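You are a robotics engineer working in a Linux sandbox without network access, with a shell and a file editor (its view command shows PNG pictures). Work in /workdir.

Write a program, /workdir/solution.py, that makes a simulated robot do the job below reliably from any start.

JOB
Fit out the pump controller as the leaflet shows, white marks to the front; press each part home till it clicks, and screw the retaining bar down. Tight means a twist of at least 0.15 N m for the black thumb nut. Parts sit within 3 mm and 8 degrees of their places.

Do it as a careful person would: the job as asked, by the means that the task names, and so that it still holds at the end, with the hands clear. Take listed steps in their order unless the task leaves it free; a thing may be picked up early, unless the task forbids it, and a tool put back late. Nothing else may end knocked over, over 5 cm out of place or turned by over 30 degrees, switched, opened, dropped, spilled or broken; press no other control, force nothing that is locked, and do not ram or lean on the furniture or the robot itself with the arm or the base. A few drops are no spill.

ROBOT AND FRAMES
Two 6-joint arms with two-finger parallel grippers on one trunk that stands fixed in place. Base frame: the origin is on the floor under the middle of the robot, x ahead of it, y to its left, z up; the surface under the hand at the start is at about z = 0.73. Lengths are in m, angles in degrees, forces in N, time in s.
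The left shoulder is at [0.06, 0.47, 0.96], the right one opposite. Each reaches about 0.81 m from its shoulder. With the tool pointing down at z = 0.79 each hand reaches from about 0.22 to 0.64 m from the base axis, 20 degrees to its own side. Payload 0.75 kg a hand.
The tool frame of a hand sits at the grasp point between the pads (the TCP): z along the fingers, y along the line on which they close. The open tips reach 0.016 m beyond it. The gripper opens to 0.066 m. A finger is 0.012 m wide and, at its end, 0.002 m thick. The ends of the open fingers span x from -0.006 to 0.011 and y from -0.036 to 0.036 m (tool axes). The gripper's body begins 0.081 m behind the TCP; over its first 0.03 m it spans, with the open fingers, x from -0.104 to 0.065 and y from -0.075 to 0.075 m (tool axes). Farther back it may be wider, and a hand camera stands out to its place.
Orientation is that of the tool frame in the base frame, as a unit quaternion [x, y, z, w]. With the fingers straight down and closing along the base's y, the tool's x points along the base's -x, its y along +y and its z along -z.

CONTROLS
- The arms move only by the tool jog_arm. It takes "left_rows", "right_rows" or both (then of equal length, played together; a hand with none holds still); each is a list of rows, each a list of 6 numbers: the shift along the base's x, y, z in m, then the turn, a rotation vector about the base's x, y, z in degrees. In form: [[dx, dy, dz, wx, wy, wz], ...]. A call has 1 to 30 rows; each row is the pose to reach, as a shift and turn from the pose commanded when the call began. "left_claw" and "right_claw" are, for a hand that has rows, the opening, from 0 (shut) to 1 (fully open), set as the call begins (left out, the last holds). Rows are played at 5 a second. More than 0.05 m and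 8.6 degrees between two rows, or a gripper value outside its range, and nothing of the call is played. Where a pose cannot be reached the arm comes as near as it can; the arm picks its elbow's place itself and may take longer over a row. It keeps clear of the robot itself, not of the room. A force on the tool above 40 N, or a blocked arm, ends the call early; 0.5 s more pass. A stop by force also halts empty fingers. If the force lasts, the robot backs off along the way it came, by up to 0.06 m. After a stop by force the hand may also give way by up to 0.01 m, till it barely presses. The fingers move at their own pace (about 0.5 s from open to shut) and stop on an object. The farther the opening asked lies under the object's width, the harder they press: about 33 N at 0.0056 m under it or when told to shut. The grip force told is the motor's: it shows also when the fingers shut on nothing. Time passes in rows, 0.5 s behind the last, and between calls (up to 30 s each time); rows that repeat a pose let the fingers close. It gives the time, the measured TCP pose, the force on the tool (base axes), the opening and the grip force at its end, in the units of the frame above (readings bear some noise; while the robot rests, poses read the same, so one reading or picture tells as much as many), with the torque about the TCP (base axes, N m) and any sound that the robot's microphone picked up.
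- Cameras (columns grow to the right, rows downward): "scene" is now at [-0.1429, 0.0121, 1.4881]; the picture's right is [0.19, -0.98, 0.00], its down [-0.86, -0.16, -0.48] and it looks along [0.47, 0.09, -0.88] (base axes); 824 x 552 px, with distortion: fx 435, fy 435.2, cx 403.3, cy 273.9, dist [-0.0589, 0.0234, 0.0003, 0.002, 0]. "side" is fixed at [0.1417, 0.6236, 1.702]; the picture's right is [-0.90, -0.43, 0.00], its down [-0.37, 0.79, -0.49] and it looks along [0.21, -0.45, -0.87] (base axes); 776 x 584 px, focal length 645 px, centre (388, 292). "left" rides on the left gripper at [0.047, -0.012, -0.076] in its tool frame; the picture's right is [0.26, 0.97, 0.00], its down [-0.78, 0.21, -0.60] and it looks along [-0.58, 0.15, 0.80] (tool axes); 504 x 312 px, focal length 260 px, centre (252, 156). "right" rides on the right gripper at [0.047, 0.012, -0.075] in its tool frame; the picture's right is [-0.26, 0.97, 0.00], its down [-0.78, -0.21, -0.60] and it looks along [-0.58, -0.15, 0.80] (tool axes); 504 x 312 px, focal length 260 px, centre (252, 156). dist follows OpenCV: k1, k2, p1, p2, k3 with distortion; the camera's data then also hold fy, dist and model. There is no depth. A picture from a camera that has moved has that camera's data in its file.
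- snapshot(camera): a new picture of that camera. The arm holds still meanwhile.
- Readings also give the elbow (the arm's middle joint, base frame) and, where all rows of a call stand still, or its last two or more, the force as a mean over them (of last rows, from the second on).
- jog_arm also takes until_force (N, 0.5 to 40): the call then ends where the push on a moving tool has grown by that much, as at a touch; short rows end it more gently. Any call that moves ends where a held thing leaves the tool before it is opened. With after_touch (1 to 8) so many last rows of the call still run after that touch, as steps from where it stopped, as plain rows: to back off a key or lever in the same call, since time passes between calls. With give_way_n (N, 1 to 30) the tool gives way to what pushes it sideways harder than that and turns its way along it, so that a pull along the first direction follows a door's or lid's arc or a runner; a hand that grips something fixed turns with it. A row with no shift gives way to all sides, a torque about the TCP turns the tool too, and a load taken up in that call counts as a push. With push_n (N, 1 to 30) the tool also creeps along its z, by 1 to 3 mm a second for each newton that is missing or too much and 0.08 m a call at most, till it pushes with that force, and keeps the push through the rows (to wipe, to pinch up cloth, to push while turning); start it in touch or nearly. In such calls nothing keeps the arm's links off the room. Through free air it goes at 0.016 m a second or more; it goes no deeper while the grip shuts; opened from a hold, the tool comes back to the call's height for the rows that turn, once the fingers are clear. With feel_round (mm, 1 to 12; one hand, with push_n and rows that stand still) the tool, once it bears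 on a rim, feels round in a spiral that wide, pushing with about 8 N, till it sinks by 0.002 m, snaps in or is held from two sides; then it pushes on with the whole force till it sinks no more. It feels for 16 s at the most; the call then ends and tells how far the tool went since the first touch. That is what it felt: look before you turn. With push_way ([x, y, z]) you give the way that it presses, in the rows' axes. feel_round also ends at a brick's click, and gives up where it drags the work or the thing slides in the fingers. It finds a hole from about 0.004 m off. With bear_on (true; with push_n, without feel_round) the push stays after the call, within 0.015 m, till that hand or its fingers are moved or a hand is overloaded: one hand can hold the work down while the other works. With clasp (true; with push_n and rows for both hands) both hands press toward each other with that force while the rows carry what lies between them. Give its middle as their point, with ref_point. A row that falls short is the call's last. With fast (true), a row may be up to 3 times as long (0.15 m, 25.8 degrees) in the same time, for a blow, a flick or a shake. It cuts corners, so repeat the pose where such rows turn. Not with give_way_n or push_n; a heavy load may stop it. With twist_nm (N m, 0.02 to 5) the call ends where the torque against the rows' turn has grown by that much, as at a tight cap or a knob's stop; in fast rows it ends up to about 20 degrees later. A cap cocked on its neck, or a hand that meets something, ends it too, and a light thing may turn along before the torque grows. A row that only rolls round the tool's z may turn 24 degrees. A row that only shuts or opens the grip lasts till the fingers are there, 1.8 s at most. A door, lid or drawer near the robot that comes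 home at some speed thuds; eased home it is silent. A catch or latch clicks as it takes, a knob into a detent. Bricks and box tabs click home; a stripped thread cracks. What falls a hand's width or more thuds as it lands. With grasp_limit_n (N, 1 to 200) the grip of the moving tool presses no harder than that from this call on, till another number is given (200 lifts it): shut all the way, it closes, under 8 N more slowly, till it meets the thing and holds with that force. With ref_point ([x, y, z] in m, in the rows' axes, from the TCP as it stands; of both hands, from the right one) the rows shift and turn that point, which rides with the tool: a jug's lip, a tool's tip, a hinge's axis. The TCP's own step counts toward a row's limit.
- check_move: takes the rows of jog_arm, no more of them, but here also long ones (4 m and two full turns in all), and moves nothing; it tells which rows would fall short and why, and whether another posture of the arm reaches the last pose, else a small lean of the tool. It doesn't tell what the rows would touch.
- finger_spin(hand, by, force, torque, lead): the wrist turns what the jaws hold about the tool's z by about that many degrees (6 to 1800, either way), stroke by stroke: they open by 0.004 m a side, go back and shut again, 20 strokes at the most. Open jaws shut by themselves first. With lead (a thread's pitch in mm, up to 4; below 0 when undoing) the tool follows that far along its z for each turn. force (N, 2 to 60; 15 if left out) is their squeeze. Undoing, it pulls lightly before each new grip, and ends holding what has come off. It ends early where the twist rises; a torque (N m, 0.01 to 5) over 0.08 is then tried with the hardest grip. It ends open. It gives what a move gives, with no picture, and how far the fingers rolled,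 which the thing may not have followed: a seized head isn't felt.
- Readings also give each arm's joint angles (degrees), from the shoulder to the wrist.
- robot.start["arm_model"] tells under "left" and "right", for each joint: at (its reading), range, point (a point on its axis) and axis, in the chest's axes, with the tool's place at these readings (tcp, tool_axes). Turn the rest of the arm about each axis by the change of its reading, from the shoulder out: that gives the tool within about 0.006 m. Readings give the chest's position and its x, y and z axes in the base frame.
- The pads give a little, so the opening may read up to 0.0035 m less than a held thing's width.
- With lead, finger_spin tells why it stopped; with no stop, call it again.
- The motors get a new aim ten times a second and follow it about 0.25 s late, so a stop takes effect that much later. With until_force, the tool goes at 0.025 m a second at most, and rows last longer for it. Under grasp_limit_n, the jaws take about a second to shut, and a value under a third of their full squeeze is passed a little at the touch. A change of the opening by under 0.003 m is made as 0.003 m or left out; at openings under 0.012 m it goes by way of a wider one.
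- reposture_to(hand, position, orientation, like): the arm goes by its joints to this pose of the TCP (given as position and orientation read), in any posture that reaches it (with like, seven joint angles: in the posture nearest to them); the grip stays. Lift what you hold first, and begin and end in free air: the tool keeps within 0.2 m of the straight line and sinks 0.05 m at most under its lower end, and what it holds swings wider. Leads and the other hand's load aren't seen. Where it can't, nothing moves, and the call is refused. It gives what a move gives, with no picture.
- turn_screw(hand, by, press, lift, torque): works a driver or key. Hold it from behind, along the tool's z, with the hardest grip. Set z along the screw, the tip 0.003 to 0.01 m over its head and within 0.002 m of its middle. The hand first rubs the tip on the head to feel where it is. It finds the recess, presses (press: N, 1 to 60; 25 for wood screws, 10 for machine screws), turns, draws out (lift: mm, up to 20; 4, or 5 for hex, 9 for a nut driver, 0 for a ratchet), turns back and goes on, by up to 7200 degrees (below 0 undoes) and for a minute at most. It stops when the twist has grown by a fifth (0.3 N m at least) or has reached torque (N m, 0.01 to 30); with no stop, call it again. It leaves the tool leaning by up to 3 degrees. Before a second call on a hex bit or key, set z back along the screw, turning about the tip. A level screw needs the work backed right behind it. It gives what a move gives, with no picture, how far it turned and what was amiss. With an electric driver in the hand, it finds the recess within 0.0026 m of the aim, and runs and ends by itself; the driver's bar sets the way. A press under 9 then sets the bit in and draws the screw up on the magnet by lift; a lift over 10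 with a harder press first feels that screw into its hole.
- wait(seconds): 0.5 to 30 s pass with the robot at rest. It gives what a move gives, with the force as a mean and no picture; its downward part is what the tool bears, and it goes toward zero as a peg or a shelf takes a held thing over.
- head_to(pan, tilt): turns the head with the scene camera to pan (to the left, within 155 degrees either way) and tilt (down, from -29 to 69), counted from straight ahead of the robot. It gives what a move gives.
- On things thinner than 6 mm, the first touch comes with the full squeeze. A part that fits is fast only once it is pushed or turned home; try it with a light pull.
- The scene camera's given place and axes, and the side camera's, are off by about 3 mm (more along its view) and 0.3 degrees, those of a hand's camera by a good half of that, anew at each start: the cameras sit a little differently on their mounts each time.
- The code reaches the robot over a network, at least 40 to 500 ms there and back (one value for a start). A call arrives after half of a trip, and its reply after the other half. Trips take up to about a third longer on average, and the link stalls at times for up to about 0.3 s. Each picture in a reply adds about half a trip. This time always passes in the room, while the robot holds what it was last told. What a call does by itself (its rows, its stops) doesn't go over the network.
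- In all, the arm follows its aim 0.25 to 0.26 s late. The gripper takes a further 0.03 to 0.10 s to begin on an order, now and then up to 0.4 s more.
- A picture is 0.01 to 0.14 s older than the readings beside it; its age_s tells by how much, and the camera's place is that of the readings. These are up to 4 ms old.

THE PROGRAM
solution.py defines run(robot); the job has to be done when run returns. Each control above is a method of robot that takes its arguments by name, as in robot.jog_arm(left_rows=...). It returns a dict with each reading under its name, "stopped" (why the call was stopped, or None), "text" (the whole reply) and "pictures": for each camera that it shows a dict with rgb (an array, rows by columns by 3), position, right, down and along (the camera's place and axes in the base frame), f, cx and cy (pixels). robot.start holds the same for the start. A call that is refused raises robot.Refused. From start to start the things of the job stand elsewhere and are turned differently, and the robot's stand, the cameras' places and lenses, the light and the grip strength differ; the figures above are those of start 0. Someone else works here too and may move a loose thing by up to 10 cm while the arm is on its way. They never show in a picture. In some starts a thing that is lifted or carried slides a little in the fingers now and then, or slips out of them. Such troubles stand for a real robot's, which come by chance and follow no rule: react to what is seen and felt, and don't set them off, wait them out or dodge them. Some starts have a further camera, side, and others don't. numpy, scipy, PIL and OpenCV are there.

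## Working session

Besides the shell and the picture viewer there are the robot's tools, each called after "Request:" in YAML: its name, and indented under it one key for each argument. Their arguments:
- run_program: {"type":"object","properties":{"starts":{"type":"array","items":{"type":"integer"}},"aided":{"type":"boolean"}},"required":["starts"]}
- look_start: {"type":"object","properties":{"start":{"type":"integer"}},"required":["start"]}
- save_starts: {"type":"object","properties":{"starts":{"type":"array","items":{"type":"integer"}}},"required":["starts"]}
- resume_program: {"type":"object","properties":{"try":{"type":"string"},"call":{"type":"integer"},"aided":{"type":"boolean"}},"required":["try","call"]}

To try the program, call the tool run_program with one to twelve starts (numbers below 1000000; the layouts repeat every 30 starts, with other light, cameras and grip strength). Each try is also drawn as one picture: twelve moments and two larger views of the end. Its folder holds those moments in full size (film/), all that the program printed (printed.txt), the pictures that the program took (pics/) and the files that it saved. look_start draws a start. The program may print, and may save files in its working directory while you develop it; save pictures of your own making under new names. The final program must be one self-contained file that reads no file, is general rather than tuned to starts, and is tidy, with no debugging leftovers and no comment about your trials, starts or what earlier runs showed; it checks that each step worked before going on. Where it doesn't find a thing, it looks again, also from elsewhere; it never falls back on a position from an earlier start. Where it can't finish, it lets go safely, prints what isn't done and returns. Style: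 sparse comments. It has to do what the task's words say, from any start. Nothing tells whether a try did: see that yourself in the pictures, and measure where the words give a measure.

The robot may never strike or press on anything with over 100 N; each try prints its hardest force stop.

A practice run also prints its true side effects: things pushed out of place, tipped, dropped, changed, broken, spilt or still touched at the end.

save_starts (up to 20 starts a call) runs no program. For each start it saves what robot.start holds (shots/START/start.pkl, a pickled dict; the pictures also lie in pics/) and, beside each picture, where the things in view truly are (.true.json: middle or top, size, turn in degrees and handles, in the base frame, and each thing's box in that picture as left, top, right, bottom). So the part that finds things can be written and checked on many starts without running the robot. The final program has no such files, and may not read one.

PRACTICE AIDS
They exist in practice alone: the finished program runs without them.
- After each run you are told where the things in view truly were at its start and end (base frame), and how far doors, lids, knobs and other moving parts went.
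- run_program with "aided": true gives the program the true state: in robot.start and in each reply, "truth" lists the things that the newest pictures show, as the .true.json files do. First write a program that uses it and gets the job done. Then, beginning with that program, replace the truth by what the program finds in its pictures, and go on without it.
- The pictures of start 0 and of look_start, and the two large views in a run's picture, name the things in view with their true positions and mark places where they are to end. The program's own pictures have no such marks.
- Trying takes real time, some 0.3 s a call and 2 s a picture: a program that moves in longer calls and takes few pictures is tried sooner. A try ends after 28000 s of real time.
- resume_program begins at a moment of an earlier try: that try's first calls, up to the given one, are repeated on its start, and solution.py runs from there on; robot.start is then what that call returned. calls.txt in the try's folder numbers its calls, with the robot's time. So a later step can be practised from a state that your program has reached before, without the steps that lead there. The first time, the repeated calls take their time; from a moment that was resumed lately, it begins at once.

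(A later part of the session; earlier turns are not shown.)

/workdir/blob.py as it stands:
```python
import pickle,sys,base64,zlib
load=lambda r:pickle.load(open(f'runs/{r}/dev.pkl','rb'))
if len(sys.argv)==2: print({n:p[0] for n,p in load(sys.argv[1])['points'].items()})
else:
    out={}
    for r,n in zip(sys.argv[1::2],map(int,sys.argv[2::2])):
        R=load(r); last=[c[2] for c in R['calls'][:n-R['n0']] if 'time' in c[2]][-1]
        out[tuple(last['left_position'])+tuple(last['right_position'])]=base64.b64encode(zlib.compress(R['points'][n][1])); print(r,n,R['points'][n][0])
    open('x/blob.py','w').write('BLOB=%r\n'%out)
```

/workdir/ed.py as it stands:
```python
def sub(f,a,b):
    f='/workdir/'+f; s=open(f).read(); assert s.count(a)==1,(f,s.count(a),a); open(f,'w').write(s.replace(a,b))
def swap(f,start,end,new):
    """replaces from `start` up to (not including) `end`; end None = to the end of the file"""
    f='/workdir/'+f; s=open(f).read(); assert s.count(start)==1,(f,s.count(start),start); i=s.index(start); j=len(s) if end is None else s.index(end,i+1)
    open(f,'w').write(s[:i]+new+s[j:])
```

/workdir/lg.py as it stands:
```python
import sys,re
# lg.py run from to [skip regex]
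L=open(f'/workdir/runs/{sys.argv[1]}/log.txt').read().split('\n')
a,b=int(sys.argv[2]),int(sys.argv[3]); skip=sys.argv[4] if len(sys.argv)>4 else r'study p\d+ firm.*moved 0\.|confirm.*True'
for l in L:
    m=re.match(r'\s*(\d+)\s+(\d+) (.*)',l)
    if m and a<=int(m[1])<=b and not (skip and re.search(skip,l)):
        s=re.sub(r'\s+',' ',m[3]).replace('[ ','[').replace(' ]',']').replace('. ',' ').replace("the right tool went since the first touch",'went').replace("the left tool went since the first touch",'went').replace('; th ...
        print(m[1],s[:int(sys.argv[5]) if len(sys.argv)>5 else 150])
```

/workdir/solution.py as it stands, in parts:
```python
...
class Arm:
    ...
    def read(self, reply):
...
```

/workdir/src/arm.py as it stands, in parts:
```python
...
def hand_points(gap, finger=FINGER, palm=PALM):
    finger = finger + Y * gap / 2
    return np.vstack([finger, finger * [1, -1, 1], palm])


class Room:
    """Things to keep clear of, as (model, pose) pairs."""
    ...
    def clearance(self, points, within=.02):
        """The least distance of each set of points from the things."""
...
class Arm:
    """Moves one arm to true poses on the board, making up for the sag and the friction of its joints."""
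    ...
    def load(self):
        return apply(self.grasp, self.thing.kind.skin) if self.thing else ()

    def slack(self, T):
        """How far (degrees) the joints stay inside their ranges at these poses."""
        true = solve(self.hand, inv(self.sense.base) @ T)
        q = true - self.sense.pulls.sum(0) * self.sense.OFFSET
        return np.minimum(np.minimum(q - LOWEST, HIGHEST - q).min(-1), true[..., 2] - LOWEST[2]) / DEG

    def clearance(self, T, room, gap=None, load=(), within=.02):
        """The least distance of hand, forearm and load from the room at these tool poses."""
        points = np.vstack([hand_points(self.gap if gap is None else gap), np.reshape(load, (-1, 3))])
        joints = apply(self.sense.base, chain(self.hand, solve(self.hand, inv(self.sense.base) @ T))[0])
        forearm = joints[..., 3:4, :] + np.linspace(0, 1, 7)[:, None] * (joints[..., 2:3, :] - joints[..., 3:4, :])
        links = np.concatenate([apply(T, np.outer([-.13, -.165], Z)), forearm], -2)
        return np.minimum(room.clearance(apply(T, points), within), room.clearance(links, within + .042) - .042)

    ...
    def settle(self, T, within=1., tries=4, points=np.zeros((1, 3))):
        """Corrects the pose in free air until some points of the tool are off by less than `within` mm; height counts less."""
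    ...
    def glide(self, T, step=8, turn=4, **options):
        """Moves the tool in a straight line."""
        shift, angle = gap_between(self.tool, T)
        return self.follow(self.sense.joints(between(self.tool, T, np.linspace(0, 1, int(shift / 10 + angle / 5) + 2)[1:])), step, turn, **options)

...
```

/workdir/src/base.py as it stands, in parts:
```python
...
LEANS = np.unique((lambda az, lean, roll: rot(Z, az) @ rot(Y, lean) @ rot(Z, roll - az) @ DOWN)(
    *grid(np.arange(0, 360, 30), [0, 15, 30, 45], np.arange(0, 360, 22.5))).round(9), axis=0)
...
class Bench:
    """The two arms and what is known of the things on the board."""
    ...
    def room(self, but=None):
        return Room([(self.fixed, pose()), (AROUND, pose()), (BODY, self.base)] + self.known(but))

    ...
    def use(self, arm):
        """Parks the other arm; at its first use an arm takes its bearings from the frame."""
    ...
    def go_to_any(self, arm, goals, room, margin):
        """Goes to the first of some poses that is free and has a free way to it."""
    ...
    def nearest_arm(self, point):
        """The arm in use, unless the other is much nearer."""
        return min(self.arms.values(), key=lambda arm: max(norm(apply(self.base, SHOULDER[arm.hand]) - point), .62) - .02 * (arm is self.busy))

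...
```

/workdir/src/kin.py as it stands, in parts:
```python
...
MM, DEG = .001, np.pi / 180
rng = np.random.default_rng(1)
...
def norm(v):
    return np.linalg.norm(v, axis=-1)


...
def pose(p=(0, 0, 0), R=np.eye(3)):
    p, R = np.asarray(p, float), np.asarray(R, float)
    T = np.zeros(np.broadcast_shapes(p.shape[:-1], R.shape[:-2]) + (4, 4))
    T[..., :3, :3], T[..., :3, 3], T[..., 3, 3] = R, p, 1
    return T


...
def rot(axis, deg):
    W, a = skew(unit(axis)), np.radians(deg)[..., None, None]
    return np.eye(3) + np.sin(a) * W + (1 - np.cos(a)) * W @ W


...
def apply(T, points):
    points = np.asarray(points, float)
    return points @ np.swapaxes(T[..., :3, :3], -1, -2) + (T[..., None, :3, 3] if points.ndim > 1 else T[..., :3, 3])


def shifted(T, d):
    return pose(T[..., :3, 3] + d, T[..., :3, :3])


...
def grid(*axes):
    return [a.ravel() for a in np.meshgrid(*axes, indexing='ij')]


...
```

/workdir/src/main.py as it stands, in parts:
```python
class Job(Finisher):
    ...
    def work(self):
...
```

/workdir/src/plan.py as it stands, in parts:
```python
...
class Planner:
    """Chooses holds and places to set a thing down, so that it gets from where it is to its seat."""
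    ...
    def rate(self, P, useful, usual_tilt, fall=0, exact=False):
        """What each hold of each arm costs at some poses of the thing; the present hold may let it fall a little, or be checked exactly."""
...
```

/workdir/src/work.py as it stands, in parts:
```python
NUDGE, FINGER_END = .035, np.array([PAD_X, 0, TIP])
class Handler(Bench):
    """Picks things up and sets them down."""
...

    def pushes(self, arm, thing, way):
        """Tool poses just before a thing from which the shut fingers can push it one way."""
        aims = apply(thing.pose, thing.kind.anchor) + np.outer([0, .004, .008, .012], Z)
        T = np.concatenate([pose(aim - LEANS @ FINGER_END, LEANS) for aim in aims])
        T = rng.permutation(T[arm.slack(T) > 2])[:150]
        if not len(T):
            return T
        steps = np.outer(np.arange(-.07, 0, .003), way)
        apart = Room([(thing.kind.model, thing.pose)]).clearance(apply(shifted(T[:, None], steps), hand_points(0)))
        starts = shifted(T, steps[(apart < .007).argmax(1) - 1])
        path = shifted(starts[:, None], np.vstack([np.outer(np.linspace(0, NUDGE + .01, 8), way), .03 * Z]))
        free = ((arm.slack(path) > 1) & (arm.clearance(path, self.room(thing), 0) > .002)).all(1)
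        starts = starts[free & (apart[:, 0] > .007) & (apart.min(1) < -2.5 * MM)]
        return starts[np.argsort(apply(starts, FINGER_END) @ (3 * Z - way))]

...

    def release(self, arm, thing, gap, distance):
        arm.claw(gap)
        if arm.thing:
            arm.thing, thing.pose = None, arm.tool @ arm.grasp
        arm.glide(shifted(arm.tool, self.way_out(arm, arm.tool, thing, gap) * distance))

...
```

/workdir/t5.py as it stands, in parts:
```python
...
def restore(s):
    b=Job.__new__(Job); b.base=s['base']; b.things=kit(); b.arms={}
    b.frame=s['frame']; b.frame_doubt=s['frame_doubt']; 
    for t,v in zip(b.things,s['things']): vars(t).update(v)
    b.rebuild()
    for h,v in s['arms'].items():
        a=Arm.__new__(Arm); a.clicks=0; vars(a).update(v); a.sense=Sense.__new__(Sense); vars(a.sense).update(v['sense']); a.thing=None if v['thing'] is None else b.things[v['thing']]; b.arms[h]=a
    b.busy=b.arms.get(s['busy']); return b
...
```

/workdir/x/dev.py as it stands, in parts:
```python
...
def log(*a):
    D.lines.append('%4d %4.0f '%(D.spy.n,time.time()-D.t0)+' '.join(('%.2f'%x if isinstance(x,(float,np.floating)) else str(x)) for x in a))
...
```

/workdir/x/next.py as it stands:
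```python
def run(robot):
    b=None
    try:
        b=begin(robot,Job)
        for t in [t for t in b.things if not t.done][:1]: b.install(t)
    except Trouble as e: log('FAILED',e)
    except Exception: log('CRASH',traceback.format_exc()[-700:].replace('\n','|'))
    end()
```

```bash
cd /workdir && export OMP_NUM_THREADS=1 && python - <<'E'
from ed import *
swap('src/work.py',"    def pushes(self, arm, thing, way):","    def release(self, arm, thing, gap, distance):",'''    def pushes(self, arm, thing, aim, way):
        """Tool poses just before a thing from which the shut fingers can push it one way, through a point."""
        T = pose(aim - LEANS @ FINGER_END, LEANS)
        T = rng.permutation(T[arm.slack(T) > 2])[:80]
        if not len(T):
            return T
        steps = np.outer(np.arange(-.07, 0, .003), way)
        apart = Room([(thing.kind.model, thing.pose)]).clearance(apply(shifted(T[:, None], steps), hand_points(0)))
        starts = shifted(T, steps[(apart < .007).argmax(1) - 1])
        path = shifted(starts[:, None], np.vstack([np.outer(np.linspace(0, NUDGE + .01, 8), way), .03 * Z]))
        free = ((arm.slack(path) > 1) & (arm.clearance(path, self.room(thing), 0) > .002)).all(1)
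        starts = starts[free & (apart[:, 0] > .007) & (apart.min(1) < -2.5 * MM)]
        return starts[np.argsort(starts[:, :3, 3] @ -way + .05 * np.abs(starts[:, :3, 2] @ way))]

    def nudge(self, thing):
        """Pushes a thing that cannot be gripped where it lies towards a better place; a push off its middle turns it as well."""
        arm, (angle, side) = self.nearest_arm(thing.centre), grid(np.arange(0, 360, 30), [-1, 0, 1])
        ways, share = rot(Z, angle) @ X, np.linspace(.12, 1, 8)
        aims = apply(thing.pose, thing.kind.anchor) + np.cross(Z, ways) * side[:, None] * min(.4 * thing.kind.radius, .02)
        shifts = (ways[:, None] + .3 * Z) * NUDGE * share[:, None]
        path = pose(thing.centre + shifts, rot(Z, np.outer(-30 * side, share))) @ shifted(thing.pose, -thing.centre)
        ends = thing.centre + NUDGE * ways
        holds = np.isfinite(Planner(self, thing).rate(path[:, -1], True, 50)).sum((1, 2))
        costs = norm(ends - np.clip(ends, [-.13, -.35, 0], [0, .35, 1])) / .015 - np.log(holds + 1) + rng.uniform(0, 1.5, len(ways))
        free = self.room(thing).clearance(apply(path, thing.kind.skin)).min(1) > -1.5 * MM
        self.use(arm)
        for up, k in itertools.product((0, .005, .01), [k for k in np.argsort(costs) if free[k]][:14]):
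            starts = self.pushes(arm, thing, aims[k] + Z * up, ways[k])
            if len(starts):
                arm.claw(0)
                over = self.go_to_any(arm, shifted(starts, Z * .03), self.room(), .003)
                start = shifted(over, -Z * .03)
                arm.settle(over, 0, 1)
                arm.glide(start, step=4)
                arm.settle(start, 2, 1)
                arm.glide(shifted(start, ways[k] * (NUDGE + .01)), step=4)
                thing.pose, thing.last_seen = None, ends[k] * [1, 1, 0]
                arm.glide(shifted(arm.tool, Z * .03 - ways[k] * .008))
                return

''')
E
cat > t35.py <<'E'
from t5 import *
b=restore(pickle.loads(load('059_start123')['points'][288][1])); th=b.things[4]
class Done(Exception): pass
def claw(*a): raise Done()
P0=Handler.pushes
def pushes(s,arm,th,aim,way):
    T=P0(s,arm,th,aim,way); print('   ',np.round((aim-th.centre)/MM),way.round(2),len(T),np.round(apply(T[:1],FINGER_END)/MM),T[:1,:3,2].round(2)); return T
Handler.pushes=pushes; Arm.claw=claw; Bench.use=lambda *a:0
for i in range(3):
    t0=time.time()
    try: b.nudge(th)
    except Done: print(time.time()-t0)
E
python t35.py
```

```text
    [ 1. 18. -0.] [-1.  0.  0.] 0 [] []
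    [10. 15. -0.] [-0.87  0.5   0.  ] 0 [] []
    [ 1. -1. -0.] [-1.  0.  0.] 0 [] []
    [17.  9. -0.] [-0.5   0.87  0.  ] 0 [] []
    [ 1. -1. -0.] [-0.87  0.5   0.  ] 0 [] []
    [-8. 15. -0.] [-0.87 -0.5   0.  ] 0 [] []
    [ -8. -17.  -0.] [-0.87  0.5   0.  ] 0 [] []
    [19. -1. -0.] [0. 1. 0.] 29 [[ 161. -469.   19.]] [[ 0.71 -0.   -0.71]]
3.741253614425659
    [ 1. -1. -0.] [-1.  0.  0.] 0 [] []
    [10. 15. -0.] [-0.87  0.5   0.  ] 0 [] []
    [17.  9. -0.] [-0.5   0.87  0.  ] 0 [] []
    [ 1. 18. -0.] [-1.  0.  0.] 0 [] []
    [ -8. -17.  -0.] [-0.87  0.5   0.  ] 0 [] []
    [ 1. -1. -0.] [-0.87  0.5   0.  ] 0 [] []
    [-8. 15. -0.] [-0.87 -0.5   0.  ] 0 [] []
    [-15.   9.  -0.] [-0.5  -0.87  0.  ] 7 [[ 156. -354.   19.]] [[ 0.71 -0.   -0.71]]
3.5173144340515137
    [10. 15. -0.] [-0.87  0.5   0.  ] 0 [] []
    [17.  9. -0.] [-0.5   0.87  0.  ] 0 [] []
    [ 1. -1. -0.] [-0.87  0.5   0.  ] 0 [] []
    [ 1. -1. -0.] [-1.  0.  0.] 0 [] []
    [ 1. 18. -0.] [-1.  0.  0.] 0 [] []
    [ -8. -17.  -0.] [-0.87  0.5   0.  ] 0 [] []
    [  1. -19.  -0.] [-1.  0.  0.] 0 [] []
    [ 1. -1. -0.] [-0.87 -0.5   0.  ] 0 [] []
    [-8. 15. -0.] [-0.87 -0.5   0.  ] 0 [] []
    [19. -1. -0.] [0. 1. 0.] 29 [[ 161. -469.   19.]] [[ 0.71 -0.   -0.71]]
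4.366081953048706
```

```bash
cd /workdir && python build.py x/dev.py x/blob.py x/next.py
```

```text
2301 lines
```

Request:
resume_program:
  try: "059_start123"
  call: 288

```text
start 123: the program ran to its end; ended at 850 s after 67 calls; force stops 0; side effects: none; picture: runs/064_start123/film.png
truly, at the start (base frame, m): retaining bar middle [0.487, 0.31, 0.756], turned -90.0 degrees; red plug-in card middle [0.617, 0.264, 0.793], turned -90.0 degrees; yellow plug-in card middle [0.617, 0.399, 0.793], turned -90.0 degrees; blue plug-in card middle [0.617, 0.311, 0.793], turned 90.0 degrees; black plug-in card middle [0.617, 0.219, 0.793], turned -90.0 degrees; orange plug-in card middle [0.617, 0.354, 0.793], turned -90.0 degrees; supply module middle [0.679, -0.38, 0.772], turned -64.0 degrees; amber relay middle [0.619, -0.247, 0.75], turned -77.0 degrees; amber relay middle [0.549, -0.248, 0.75], turned 151.0 degrees; green terminal plug middle [0.478, -0.088, 0.748], turned 125.0 degrees; grey terminal plug middle [0.439, -0.289, 0.748], turned -85.0 degrees; black thumb nut middle [0.505, -0.318, 0.747], turned -95.0 degrees; black thumb nut middle [0.564, -0.35, 0.747], turned -34.0 degrees; controller kit board middle [0.562, 0.0, 0.745], turned -90.0 degrees; controller frame middle [0.592, 0.0, 0.807], turned -90.0 degrees
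truly, at the end (base frame, m): retaining bar middle [0.487, 0.31, 0.756], turned -90.0 degrees; red plug-in card middle [0.617, 0.263, 0.793], turned -90.0 degrees; yellow plug-in card middle [0.617, 0.398, 0.793], turned -90.0 degrees; blue plug-in card middle [0.617, 0.312, 0.793], turned 90.0 degrees; black plug-in card middle [0.617, 0.218, 0.793], turned -90.0 degrees; orange plug-in card middle [0.617, 0.353, 0.793], turned -90.0 degrees; supply module middle [0.62, -0.08, 0.798], turned -90.0 degrees; amber relay middle [0.644, -0.142, 0.788], turned -91.0 degrees; amber relay middle [0.592, -0.141, 0.789], turned -90.0 degrees; green terminal plug middle [0.537, -0.075, 0.779], turned -90.0 degrees; grey terminal plug middle [0.537, -0.135, 0.779], turned -90.0 degrees; black thumb nut middle [0.505, -0.318, 0.747], turned -95.0 degrees; controller frame middle [0.592, 0.0, 0.807], turned -90.0 degrees; controller kit board middle [0.562, 0.0, 0.745], turned -90.0 degrees; controller leaflet middle [0.907, 0.228, 0.863], turned -90.0 degrees; blue antistatic t-shirt middle [1.035, -0.117, 0.779], its own corners (two of the hem, then the upper outer ends) [[0.943, -0.126, 0.74], [1.045, -0.098, 0.737], [0.954, -0.246, 0.747], [0.967, -0.058, 0.736]], the middle of its top edge [1.143, -0.149, 0.74], 12% lying open
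355 calls 283 s
```

```bash
cd /workdir; python lg.py 064_start123 288 420 'frame|study' | cut -c1-200 | head -60
```

```text
295 BACK OFF no way was found to bring the supply module to its place
306 COMB p4 supply module 0.80 [142 -378 0.] [150.6 -383.4 17.] up [-0.19 0.98 -0.11]
306 plan supply module 1500 23.06 R w55 c7.6 54>25(-99,-237 ly) R w40 c0.0 50>40(seat)
309  confirm p5 supply module True 0.55 0.80 0.95 [150.4 -383.2 18.4] up [-0.16 0.98 -0.11]
314 picked True 54.40 33.20
314 plan supply module 1200 11.97 R w55 c0.0 -1>25(-99,-237 ly) R w40 c0.0 50>40(seat)
323  confirm p8 supply module True 0.51 0.56 0.78 [-123.2 -234.2 29.4] up [-1 -0.02 0.]
323 plan supply module 0 6.38 R w40 c0.0 50>40(seat)
325  confirm p9 supply module True 0.49 0.45 0.71 [-122.6 -233.7 29.3] up [-1 -0.01 -0.]
330 picked True 39.50 32.70
330 plan supply module 0 5.03 R w40 c0.0 -1>40(seat)
333 ## point over supply module
345  lined [0.2 -1.1 10.8 -0.2 -0.1 0.1]
347  bear 8 [-0.5 -1 1.5 -0.2 0.3 -0.] [5.3 3.1 6.4] 
348  bear 18 [-0.3 -0.9 1.2 0.2 0.2 -0.3] [9.9 9.1 18.2] 
349  bear 26 [-0 -0.2 0.2 0.5 0.2 -0.2] [0.1 0.8 23.6] ['heard: snap']
349  pushed 1 [-0 -0.2 0.2 0.5 0.2 -0.2]
350  bear 0 [0.1 0.1 0.1 0.3 -0.2 -0.2] [-16.1 -14.6 -0.1] 
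351  IN 1 [-0.1 0.6 0.2 0.1 -0 -0.5]
354 ## point released
355  rise p17 supply module 0 0.60 [0 0.1 -0.1 -0.2 0.4 -0.3]
355 ## point done supply module
355 ## point end
```

```bash
cd /workdir && cp -r src old/src_064 && python build.py && python - <<'E'
import ast,re,collections
s=open('solution.py').read(); t=ast.parse(s)
names=collections.Counter(re.findall(r'[A-Za-z_]\w*',s))
defs=set()
for n in ast.walk(t):
    if isinstance(n,(ast.FunctionDef,ast.ClassDef)): defs.add(n.name)
    elif isinstance(n,ast.Name) and isinstance(n.ctx,ast.Store): defs.add(n.id)
    elif isinstance(n,ast.Attribute) and isinstance(n.ctx,ast.Store): defs.add(n.attr)
    elif isinstance(n,ast.alias): defs.add((n.asname or n.name).split('.')[0])
    elif isinstance(n,ast.arg): defs.add(n.arg)
print('once:',[d for d in defs if names[d]<2])
loads={n.attr for n in ast.walk(t) if isinstance(n,ast.Attribute) and isinstance(n.ctx,ast.Load)}
print('attrs never read:',{n.attr for n in ast.walk(t) if isinstance(n,ast.Attribute) and isinstance(n.ctx,ast.Store)}-loads)
print('longest line',max(map(len,s.splitlines())))
print([l.strip() for l in s.splitlines() if '#' in l]); print([l.strip() for l in s.splitlines() if 'print(' in l or 'open(' in l])
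E
cat src/kin.py; sed -n 1,288p src/solids.py
```

```text
2153 lines
once: ['owner']
attrs never read: {'owner'}
longest line 172
['# Poses are 4 x 4 matrices, twists a shift and a rotation vector; most helpers also take stacks of them.', 'self.near_bias = 0  # above zero, near edges count more than far ones', "from_behind = self.racked * (T[free, 0, 0] > 0)  # the hand's camera then hardly sees how a card is tilted", "self.sure = .95 if look == 'grey' else .75  # plain grey is easily mistaken, so its fit has to be better", 'glare = np.all(colour == CARD_GREEN, -1) * np.clip(light, 0, .6)  # a card is much brighter where the light falls on it', 'if not kind.flips and T[2, 2] < 0:  # both its faces are alike', 'if self.holder and self.holder.gap > self.holder.width:  # it is caught askew, by its edges', 'if thing.kind is NUT:  # its knurled outline tells its distance less well than the place at which it was gripped', 'if fit.score <= .35 and thing.kind is NUT:  # it may sit cocked on its stud', '# An upright hand feels the twist; a slanted one goes on until its fingers have slipped round the nut many times.', 'except Lost:  # it may have fallen into its place']
["print('Stopped: %s.' % trouble)", "print('Not done: %s.' % ', '.join(left) if left else 'All parts are fitted and both nuts are tight.')"]
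import contextlib
import functools
import itertools

import numpy as np
import cv2
from scipy.optimize import linear_sum_assignment
from scipy.spatial import ConvexHull
from scipy.spatial.transform import Rotation

X, Y, Z = np.eye(3)
HANDS = ('left', 'right')
MM, DEG = .001, np.pi / 180
rng = np.random.default_rng(1)


class Trouble(Exception):
    """A step did not work."""


class Lost(Exception):
    """The thing has left the fingers."""


# Poses are 4 x 4 matrices, twists a shift and a rotation vector; most helpers also take stacks of them.

def norm(v):
    return np.linalg.norm(v, axis=-1)


def unit(v):
    return np.asarray(v, float) / norm(v)[..., None]


def skew(v):
    return np.cross(np.eye(3), np.asarray(v, float)[..., None, :])


def pose(p=(0, 0, 0), R=np.eye(3)):
    p, R = np.asarray(p, float), np.asarray(R, float)
    T = np.zeros(np.broadcast_shapes(p.shape[:-1], R.shape[:-2]) + (4, 4))
    T[..., :3, :3], T[..., :3, 3], T[..., 3, 3] = R, p, 1
    return T


def screw(twist):
    twist = np.asarray(twist, float)
    W, a = skew(twist[..., 3:]), norm(twist[..., 3:])[..., None, None] + 1e-5
    b, c = (1 - np.cos(a)) / a ** 2, (a - np.sin(a)) / a ** 3
    return pose(((np.eye(3) + b * W + c * W @ W) @ twist[..., :3, None])[..., 0], np.eye(3) + np.sin(a) / a * W + b * W @ W)


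def unscrew(T):
    w = Rotation.from_matrix(T[:3, :3]).as_rotvec()
    return np.r_[np.linalg.solve(screw(np.c_[np.eye(3), [w] * 3])[:, :3, 3].T, T[:3, 3]), w]


def rot(axis, deg):
    W, a = skew(unit(axis)), np.radians(deg)[..., None, None]
    return np.eye(3) + np.sin(a) * W + (1 - np.cos(a)) * W @ W


def inv(M):
    return np.linalg.inv(M)


def apply(T, points):
    points = np.asarray(points, float)
    return points @ np.swapaxes(T[..., :3, :3], -1, -2) + (T[..., None, :3, 3] if points.ndim > 1 else T[..., :3, 3])


def shifted(T, d):
    return pose(T[..., :3, 3] + d, T[..., :3, :3])


def adjoint(T):
    R = T[:3, :3]
    return np.block([[R, skew(T[:3, 3]) @ R], [np.zeros((3, 3)), R]])


def carried(T, spread):
    """A covariance of twists in T's own axes, in the axes that T is given in."""
    return adjoint(T) @ spread @ adjoint(T).T


def doubt(shift, turn):
    """The covariance of a twist from its deviations in mm and degrees."""
    return np.diag(np.r_[np.ones(3) * shift * MM, np.ones(3) * turn * DEG] ** 2)


def turn_between(A, B):
    return Rotation.from_matrix(B[..., :3, :3] @ np.swapaxes(A[..., :3, :3], -1, -2)).as_rotvec()


def gap_between(A, B):
    """Distance in mm and angle in degrees."""
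    return norm(B[..., :3, 3] - A[..., :3, 3]) / MM, norm(turn_between(A, B)) / DEG


def between(A, B, share):
    turned = screw(np.multiply.outer(share, np.r_[0, 0, 0, turn_between(A, B)]))[..., :3, :3] @ A[:3, :3]
    return pose(A[:3, 3] + np.multiply.outer(share, B[:3, 3] - A[:3, 3]), turned)


def grid(*axes):
    return [a.ravel() for a in np.meshgrid(*axes, indexing='ij')]


DOWN = np.diag([-1., 1, -1])
SHOULDER = {'left': np.array([.06, .47, .96]), 'right': np.array([.06, -.47, .96])}
SIGN = {'left': np.array([-1, 1, 1, -1, 1, -1]), 'right': np.ones(6)}
UPPER, FORE, HAND, CRANK = .3059, .3, .2, 11.31
LOWEST, HIGHEST = np.array([[-150, -98, 26, -168, 10, -168], [150, 68, 172, 168, 120, 168]]) * DEG
FLANGE = np.array([[0., 0, 1], [0, 1, 0], [-1, 0, 0]])


def chain(hand, q):
    """Joint points, joint axes and tool pose in the base frame."""
    d = np.moveaxis(q, -1, 0) / DEG
    R1 = rot(Z, d[0])
    elbow = SHOULDER[hand] + R1 @ rot(Y, d[1] + CRANK) @ Z * UPPER
    R3 = R1 @ rot(Y, d[1] + d[2] - 90)
    wrist = elbow + R3 @ X * FORE
    R5 = R3 @ rot(X, d[3]) @ rot(Y, d[4])
    points = np.stack(np.broadcast_arrays(SHOULDER[hand], SHOULDER[hand], elbow, wrist, wrist, wrist), -2)
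    axes = np.stack([R1 @ Z, R1 @ Y, R1 @ Y, R3 @ X, R5 @ Y, R5 @ X], -2)
    return points, axes, pose(wrist + R5 @ X * HAND, R5 @ rot(X, d[5]) @ FLANGE)


def solve(hand, T, least_bend=0):
    """Joint angles for a tool pose in the base frame; out of reach, the elbow is stretched."""
    w = T[..., :3, 3] - HAND * T[..., :3, 2] - SHOULDER[hand]
    yaw = np.arctan2(w[..., 1], w[..., 0])
    bend = np.arccos(np.clip((norm(w) ** 2 - UPPER ** 2 - FORE ** 2) / (2 * UPPER * FORE), -1, np.cos(least_bend * DEG)))
    lean = np.arctan2(norm(w[..., :2]), w[..., 2]) - np.arctan2(FORE * np.sin(bend), UPPER + FORE * np.cos(bend))
    M = np.swapaxes(rot(Z, yaw / DEG) @ rot(Y, (lean + bend) / DEG - 90), -1, -2) @ T[..., :3, :3] @ FLANGE.T
    return np.stack([yaw, lean - CRANK * DEG, bend + CRANK * DEG, np.arctan2(M[..., 1, 0], -M[..., 2, 0]),
                     np.arccos(np.clip(M[..., 0, 0], -1, 1)), np.arctan2(M[..., 0, 1], M[..., 0, 2])], -1)


def jacobian(hand, q):
    points, axes, T = chain(hand, q)
    return np.vstack([np.cross(axes, T[:3, 3] - points).T, axes.T])


class Solid:
    """The convex hull of some corners (mm); weight tells how much its edges count in a fit."""

    def __init__(self, corners, colour, weight=1.):
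        self.corners, self.colour, self.weight = np.asarray(corners, float), np.array(colour, float), weight
        hull = ConvexHull(self.corners)
        faces = hull.equations * [1, 1, 1, -1]
        kind = (faces[:, :3] @ faces[:, :3].T > .9999).argmax(1)
        self.planes = faces[np.unique(kind)]
        self.edges = [np.delete(s, k) for i, s in enumerate(hull.simplices) for k, j in enumerate(hull.neighbors[i])
                      if j > i and kind[i] != kind[j]]


def prism(outline, z0, z1, colour, weight=1.):
    return Solid([(x, y, z) for z in (z0, z1) for x, y in outline], colour, weight)


def oblong(x0, x1, y0, y1):
    return [(x0, y0), (x1, y0), (x1, y1), (x0, y1)]


def box(x0, x1, y0, y1, z0, z1, colour, weight=1.):
    return prism(oblong(x0, x1, y0, y1), z0, z1, colour, weight)


def disc(x, y, r, n):
    a = np.arange(n) * 2 * np.pi / n
    return np.c_[x + r * np.cos(a), y + r * np.sin(a)]


def ring(outer, inner, z0, z1, colour, weight=1.):
    return [prism([outer[i - 1], outer[i], inner[i], inner[i - 1]], z0, z1, colour, weight) for i in range(len(outer))]


class Model:
    """Solids given in mm, kept in m, with points along their edges."""

    def __init__(self, solids, spacing=1.5):
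        self.solids = solids
        most = max(len(s.planes) for s in solids)
        self.planes = np.array([np.vstack([s.planes] + [s.planes[:1]] * (most - len(s.planes))) for s in solids]) * [1, 1, 1, .001]
        self.low = np.array([s.corners.min(0) for s in solids]) / 1000
        self.high = np.array([s.corners.max(0) for s in solids]) / 1000
        self.colours = np.array([s.colour for s in solids])
        self.corners = np.vstack([s.corners for s in solids]) / 1000
        first = np.cumsum([0] + [len(s.corners) for s in solids])
        rows = []
        for k, s in enumerate(solids):
            for a, b in s.edges if s.weight else ():
                n = int(np.linalg.norm(s.corners[a] - s.corners[b]) / spacing)
                rows += [(a + first[k], b + first[k], (i + .5) / n, s.weight, k) for i in range(n)]
        rows = np.array(rows).reshape(-1, 5)
        self.ends, self.along, self.weights, self.owner = rows[:, :2].astype(int), rows[:, 2], rows[:, 3], rows[:, 4].astype(int)
        a, b = self.corners[self.ends[:, 0]], self.corners[self.ends[:, 1]]
        self.points, self.tangents = a + (b - a) * self.along[:, None], unit(b - a)

    def cast(self, origin, rays):
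        """Distance, solid and face normal of the first thing each ray meets."""
        depth, which, normal = np.full(len(rays), np.inf), np.full(len(rays), -1), np.zeros((len(rays), 3))
        step = 1 / np.where(np.abs(rays) < 1e-9, 1e-9, rays).astype('f4')
        near, far = np.float32(0), np.float32(np.inf)
        for k in range(3):
            a = np.outer(step[:, k], (self.low[:, k] - origin[k]).astype('f4'))
            b = np.outer(step[:, k], (self.high[:, k] - origin[k]).astype('f4'))
            near, far = np.maximum(near, np.minimum(a, b)), np.minimum(far, np.maximum(a, b))
        i, j = np.nonzero(near <= far)
        rate = np.einsum('nfk,nk->nf', self.planes[j, :, :3], rays[i])
        rate[np.abs(rate) < 1e-12] = 1e-12
        t = (self.planes[..., 3] - self.planes[..., :3] @ origin)[j] / rate
        enter = np.where(rate < 0, t, -np.inf)
        face, t0 = enter.argmax(1), enter.max(1)
        hit = np.flatnonzero((t0 < np.where(rate > 0, t, np.inf).min(1)) & (t0 > 0))
        hit = hit[np.argsort(-t0[hit])]
        depth[i[hit]], which[i[hit]], normal[i[hit]] = t0[hit], j[hit], self.planes[j[hit], face[hit], :3]
        return depth, which, normal

    def distance(self, points, within):
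        """A lower bound of each point's distance to the model, below zero inside it."""
        p = points.reshape(-1, 3)
        d = np.full(len(p), within)
        x, y, z = np.ascontiguousarray(p.T)
        for k in np.flatnonzero(np.all((self.low < p.max(0) + within) & (self.high > p.min(0) - within), 1)):
            low, high = self.low[k] - within, self.high[k] + within
            i = np.flatnonzero((z < high[2]) & (y > low[1]) & (y < high[1]) & (x > low[0]) & (x < high[0]))
            d[i] = np.minimum(d[i], (self.planes[k, :, :3] @ p[i].T - self.planes[k, :, 3:]).max(0))
        return d.reshape(points.shape[:-1])

    def skin(self, spacing):
        """Points about this far apart (mm) on the model's surface."""
        points = [self.corners]
        for s in self.solids:
            for a, b, c in s.corners[ConvexHull(s.corners).simplices]:
                n = int(max(norm(a - b), norm(b - c), norm(c - a)) / spacing * 2) + 1
                u, v = grid(np.arange(n + 1), np.arange(n + 1))
                points.append((a + np.outer(u, b - a) / n + np.outer(v, c - a) / n)[u + v <= n] * MM)
        points = np.vstack(points)
        points = points[self.distance(points, MM) > -.1 * MM]
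        outermost = points[np.argsort(-norm(points - points.mean(0)))]
        return outermost[np.unique(np.floor(outermost / (spacing * MM)), axis=0, return_index=True)[1]]


class Picture:
    def __init__(self, data):
        self.rgb = np.asarray(data['rgb'])[..., :3]
        self.told = pose(data['position'], Rotation.from_matrix(np.array([data['right'], data['down'], data['along']]).T).as_matrix())
        self.f = np.array([data['f'], data.get('fy', data['f'])])
        self.centre = np.array([data['cx'], data['cy']]) - .5
        self.dist = np.asarray(data.get('dist', np.zeros(5)), float)
        self.size = np.array(self.rgb.shape[1::-1])
        self.tone = cv2.GaussianBlur(np.sqrt(self.rgb.astype('f4') + 6) * 16, (0, 0), .6)
        self.hidden = np.zeros(self.rgb.shape[:2], bool)
        self.blurs = {}
        self.near_bias = 0  # above zero, near edges count more than far ones

    def blurred(self, width):
        if width not in self.blurs:
            self.blurs[width] = cv2.GaussianBlur(self.tone, (0, 0), width)
        return self.blurs[width]

    def cover(self, model, T, margin):
        """The pixels that a model takes up, widened by a margin."""
        mask = np.zeros(self.rgb.shape[:2], 'u1')
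        for s in model.solids:
            px = np.clip(self.pixels(apply(T, s.corners * MM)), -2e4, 2e4)
            cv2.fillConvexPoly(mask, cv2.convexHull(np.rint(px * 16).astype('i4')), 1, shift=4)
        return cv2.dilate(mask, cv2.getStructuringElement(cv2.MORPH_ELLIPSE, (2 * margin + 1,) * 2)) > 0

    def warp(self, u):
        k1, k2, p1, p2, k3 = self.dist
        x, y = u[..., 0], u[..., 1]
        r = np.minimum(x * x + y * y, 2.5)
        g = 1 + r * (k1 + r * (k2 + r * k3))
        return np.stack([x * g + 2 * p1 * x * y + p2 * (r + 2 * x * x), y * g + p1 * (r + 2 * y * y) + 2 * p2 * x * y], -1)

    def pixels(self, q):
        """Pixels of points given in the camera's own axes."""
        u = q[..., :2] / np.maximum(q[..., 2:], 1e-4)
        return (self.warp(u) if self.dist.any() else u) * self.f + self.centre

    def rays(self, px):
        goal = u = (np.asarray(px, float) - self.centre) / self.f
        for _ in range(8 * int(self.dist.any())):
            u = u + goal - self.warp(u)
        return unit(np.concatenate([u, np.ones_like(u[..., :1])], -1))

    def shows(self, px, margin=2):
        inside = np.all((px > margin) & (px < self.size - 1 - margin), -1)
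        at = np.clip(np.rint(px), 0, self.size - 1).astype(int)
        return inside & ~self.hidden[at[..., 1], at[..., 0]]

    def sample(self, px, image=None):
        image = self.tone if image is None else image
        flat = np.asarray(px, 'f4').reshape(-1, 2)
        rows = np.vstack([flat, np.zeros((-len(flat) % 256 or 256, 2), 'f4')]).reshape(-1, 256, 2)
        got = cv2.remap(image, rows, None, cv2.INTER_LINEAR, borderMode=cv2.BORDER_REPLICATE)
        return got.reshape(-1, *image.shape[2:])[:len(flat)].reshape(np.shape(px)[:-1] + image.shape[2:])


def trace(things, rays):
    """Casts camera rays at (model, pose in the camera) pairs: depth, colour, normal, thing."""
    depth, colour = np.full(len(rays), np.inf), np.full((len(rays), 3), np.nan)
    normal, thing = np.zeros((len(rays), 3)), np.full(len(rays), -1)
    for k, (model, T) in enumerate(things):
        d, which, n = model.cast(inv(T)[:3, 3], rays @ T[:3, :3])
        m = d < depth
        depth[m], colour[m], normal[m], thing[m] = d[m], model.colours[which[m]], n[m] @ T[:3, :3].T, k
    return depth, colour, normal, thing


class Outline:
    """The visible edge points of the first of some things, with the colour step across each."""

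    def __init__(self, pic, things, most=900):
        model, T = things[0]
        q = apply(T, model.points)
        px = pic.pixels(q)
        way = pic.pixels(q + model.tangents @ T[:3, :3].T * .001) - px
        length = norm(way)
        i = np.flatnonzero((q[:, 2] > .02) & pic.shows(px, 3) & (length > 1e-3))
        share, extent = np.cumsum(length[i] * np.sqrt(model.weights[i])), length ** pic.near_bias
        extent *= len(i) / (extent[i].sum() + 1e-9)
        if len(i) > 3 * most:
            i, extent = i[np.unique(np.searchsorted(share, np.linspace(0, share[-1], 3 * most)))], np.ones(len(px))
        across = way[i, ::-1] * [1, -1] / length[i, None]
        d, c, n, _ = (v.reshape(2, len(i), *v.shape[1:]) for v in trace(things, pic.rays(np.vstack([px[i] - .25 * across, px[i] + .25 * across]))))
        far = norm(q[i])
        slack = .0006 + far * .004
        seen = (d.min(0) > far - slack) & (d.min(0) < far + 2 * slack)
        step = np.sqrt(c[1] + 6) * 16 - np.sqrt(c[0] + 6) * 16
        same = norm(step) < 1
        seen &= ~(same & (np.sum(n[0] * n[1], 1) > .8))
        self.index, self.px, self.across = i[seen], px[i][seen], across[seen]
        self.step, self.crease = np.nan_to_num(step[seen]), same[seen]
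        self.points = model.points[self.index]
        self.weights = model.weights[self.index] * np.where(self.crease, .4, 1.) * extent[self.index]

    def response(self, slope):
        """How well colour slopes (points, ..., 3) suit the expected steps; hue counts more than brightness."""
        trust = np.clip((norm(self.step) - 25) / 50, 0, .9).reshape((-1,) + (1,) * (slope.ndim - 2))
        signed = np.einsum('n...c,nc->n...', slope, unit(self.step - .7 * self.step.mean(1, keepdims=True) + 1e-6))
        return trust * np.maximum(signed, 0) + (1 - trust) * norm(slope)

    def peaks(self, pic, span):
        """Offsets across each edge point at which the picture has an edge, and their strengths."""
        s = np.arange(-span - 1.5, span + 1.6, .5)
        at = self.px[:, None] + s[:, None] * self.across[:, None]
        v = pic.sample(at)
        r = self.response(v[:, 3:] - v[:, :-3]) * pic.shows(at[:, 3:], 0) * pic.shows(at[:, :-3], 0)
        a, b, c = r[:, :-2], r[:, 1:-1], r[:, 2:]
        top = (b > a) & (b >= c) & (b > 5)
        offset = (s[3:] + s[:-3])[1:-1] / 2 + .25 * (a - c) / np.minimum(a - 2 * b + c, -1e-6) * top
        return offset, top * b ** 2 / (b ** 2 + 18 ** 2)


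def pull(offset, strength, shift, width):
    """The offset that each edge point is drawn to, and how firmly."""
    w = strength ** 2 * np.exp(-.5 * ((offset - shift[:, None]) / width) ** 2)
    total = w.sum(1)
    return (w * offset).sum(1) / (total + 1e-9), total / (total + .15)


def edge_rates(pic, T, outline):
    """Change of each edge point's offset with a twist of the thing."""
    moved = pic.pixels(apply(T @ screw(np.eye(6) * 1e-5), outline.points)) - pic.pixels(apply(T, outline.points))
    return np.einsum('knc,nc->nk', moved, outline.across) / 1e-5


def search(pic, things, spread, keep=1):
    """Poses of the first thing, within a covariance, at which its edges roughly suit the picture."""
    T = things[0][1]
    edges = Outline(pic, things, most=110)
    if len(edges.px) < 12:
        return [T]
    root = np.linalg.cholesky(spread)
    J = edge_rates(pic, T, edges) @ root
    sizes, ways = np.linalg.eigh(J.T @ J / len(J))
    sizes = np.sqrt(np.maximum(sizes, 1e-6))
    best, reach = np.zeros((1, 6)), np.full(6, 1.2)
    for blur in (4, 2.4, 1.4)[int(np.sum(sizes.max() < np.array([8, 3]))):]:
        count = int(np.clip(np.prod(1 + 2 * reach * sizes / blur) * 4, 200, 14000 if len(best) == 1 else 3000))
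        u = np.repeat(best, count // len(best), 0)
        u = np.vstack([best, u + rng.normal(size=u.shape) * reach * np.clip(sizes / blur * 2, .3, 1)])
        score = []
        for some in np.array_split(u, len(u) // 1000 + 1):
            px = pic.pixels(apply(T @ screw(some @ (root @ ways).T), edges.points)).transpose(1, 0, 2)
            step = edges.across[:, None] * blur
            r = edges.response(pic.sample(px + step, pic.blurred(blur)) - pic.sample(px - step, pic.blurred(blur)))
            score.append(edges.weights @ np.where(pic.shows(px), r / (r + 25), .15) / edges.weights.sum())
        score, chosen = np.concatenate(score) - .002 * norm(u) ** 2, []
        for _ in range(keep if blur < 2 else 3 * keep):
            chosen.append(u[score.argmax()])
            score[norm((u - chosen[-1]) * sizes) < 1.5 * blur] -= 1
        best, reach = np.array(chosen), np.minimum(reach, blur / sizes * .7)
    return list(T @ screw(best @ (root @ ways).T))


class Fit:
    """A thing's pose in a camera, drawn to the picture's edges from `start` and held by a guess and its covariance."""

    def __init__(self, pic, things, spread, start=None, spans=(4, 2.5, 2), edges_of=Outline):
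        model, guess = things[0]
        self.pose, self.score, self.length, self.knowledge = guess if start is None else start, 0, 0, np.zeros((6, 6))
        for span in spans:
            edges = edges_of(pic, [(model, self.pose)] + things[1:])
            if len(edges.px) < 12:
                self.score = 0
                break
            offset, strength = edges.peaks(pic, span)
            J, away, d = edge_rates(pic, self.pose, edges), unscrew(inv(guess) @ self.pose), np.zeros(6)
            self.length = len(np.unique(np.rint(edges.px / 4), axis=0)) * 3
            weights = edges.weights * min(self.length / 5, 150) / len(J)
            for width in np.geomspace(span / 1.5, max(.7, span / 4), 5):
                drawn, firm = pull(offset, strength, J @ d, width)
                self.knowledge, push = J.T @ (J * (firm * weights)[:, None]), J.T @ (firm * weights * drawn)
                d = np.linalg.solve(self.knowledge + inv(spread), push - np.linalg.solve(spread, away))
            self.pose = self.pose @ screw(d)
            self.score = pull(offset, strength, J @ d, .7)[1] @ weights / weights.sum()
        away = unscrew(inv(guess) @ self.pose)
        self.surprise = away @ np.linalg.solve(spread, away)
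        self.noise = inv(self.knowledge + inv(doubt(100, 30)))
        self.measured = self.pose @ screw(self.noise @ np.linalg.solve(spread, away))


def best_fit(pic, things, spread, keep=2):
    fits = [Fit(pic, things, spread, start) for start in search(pic, things, spread, keep) + [None]]
    return max(fits, key=lambda f: f.score - .002 * f.surprise)
```

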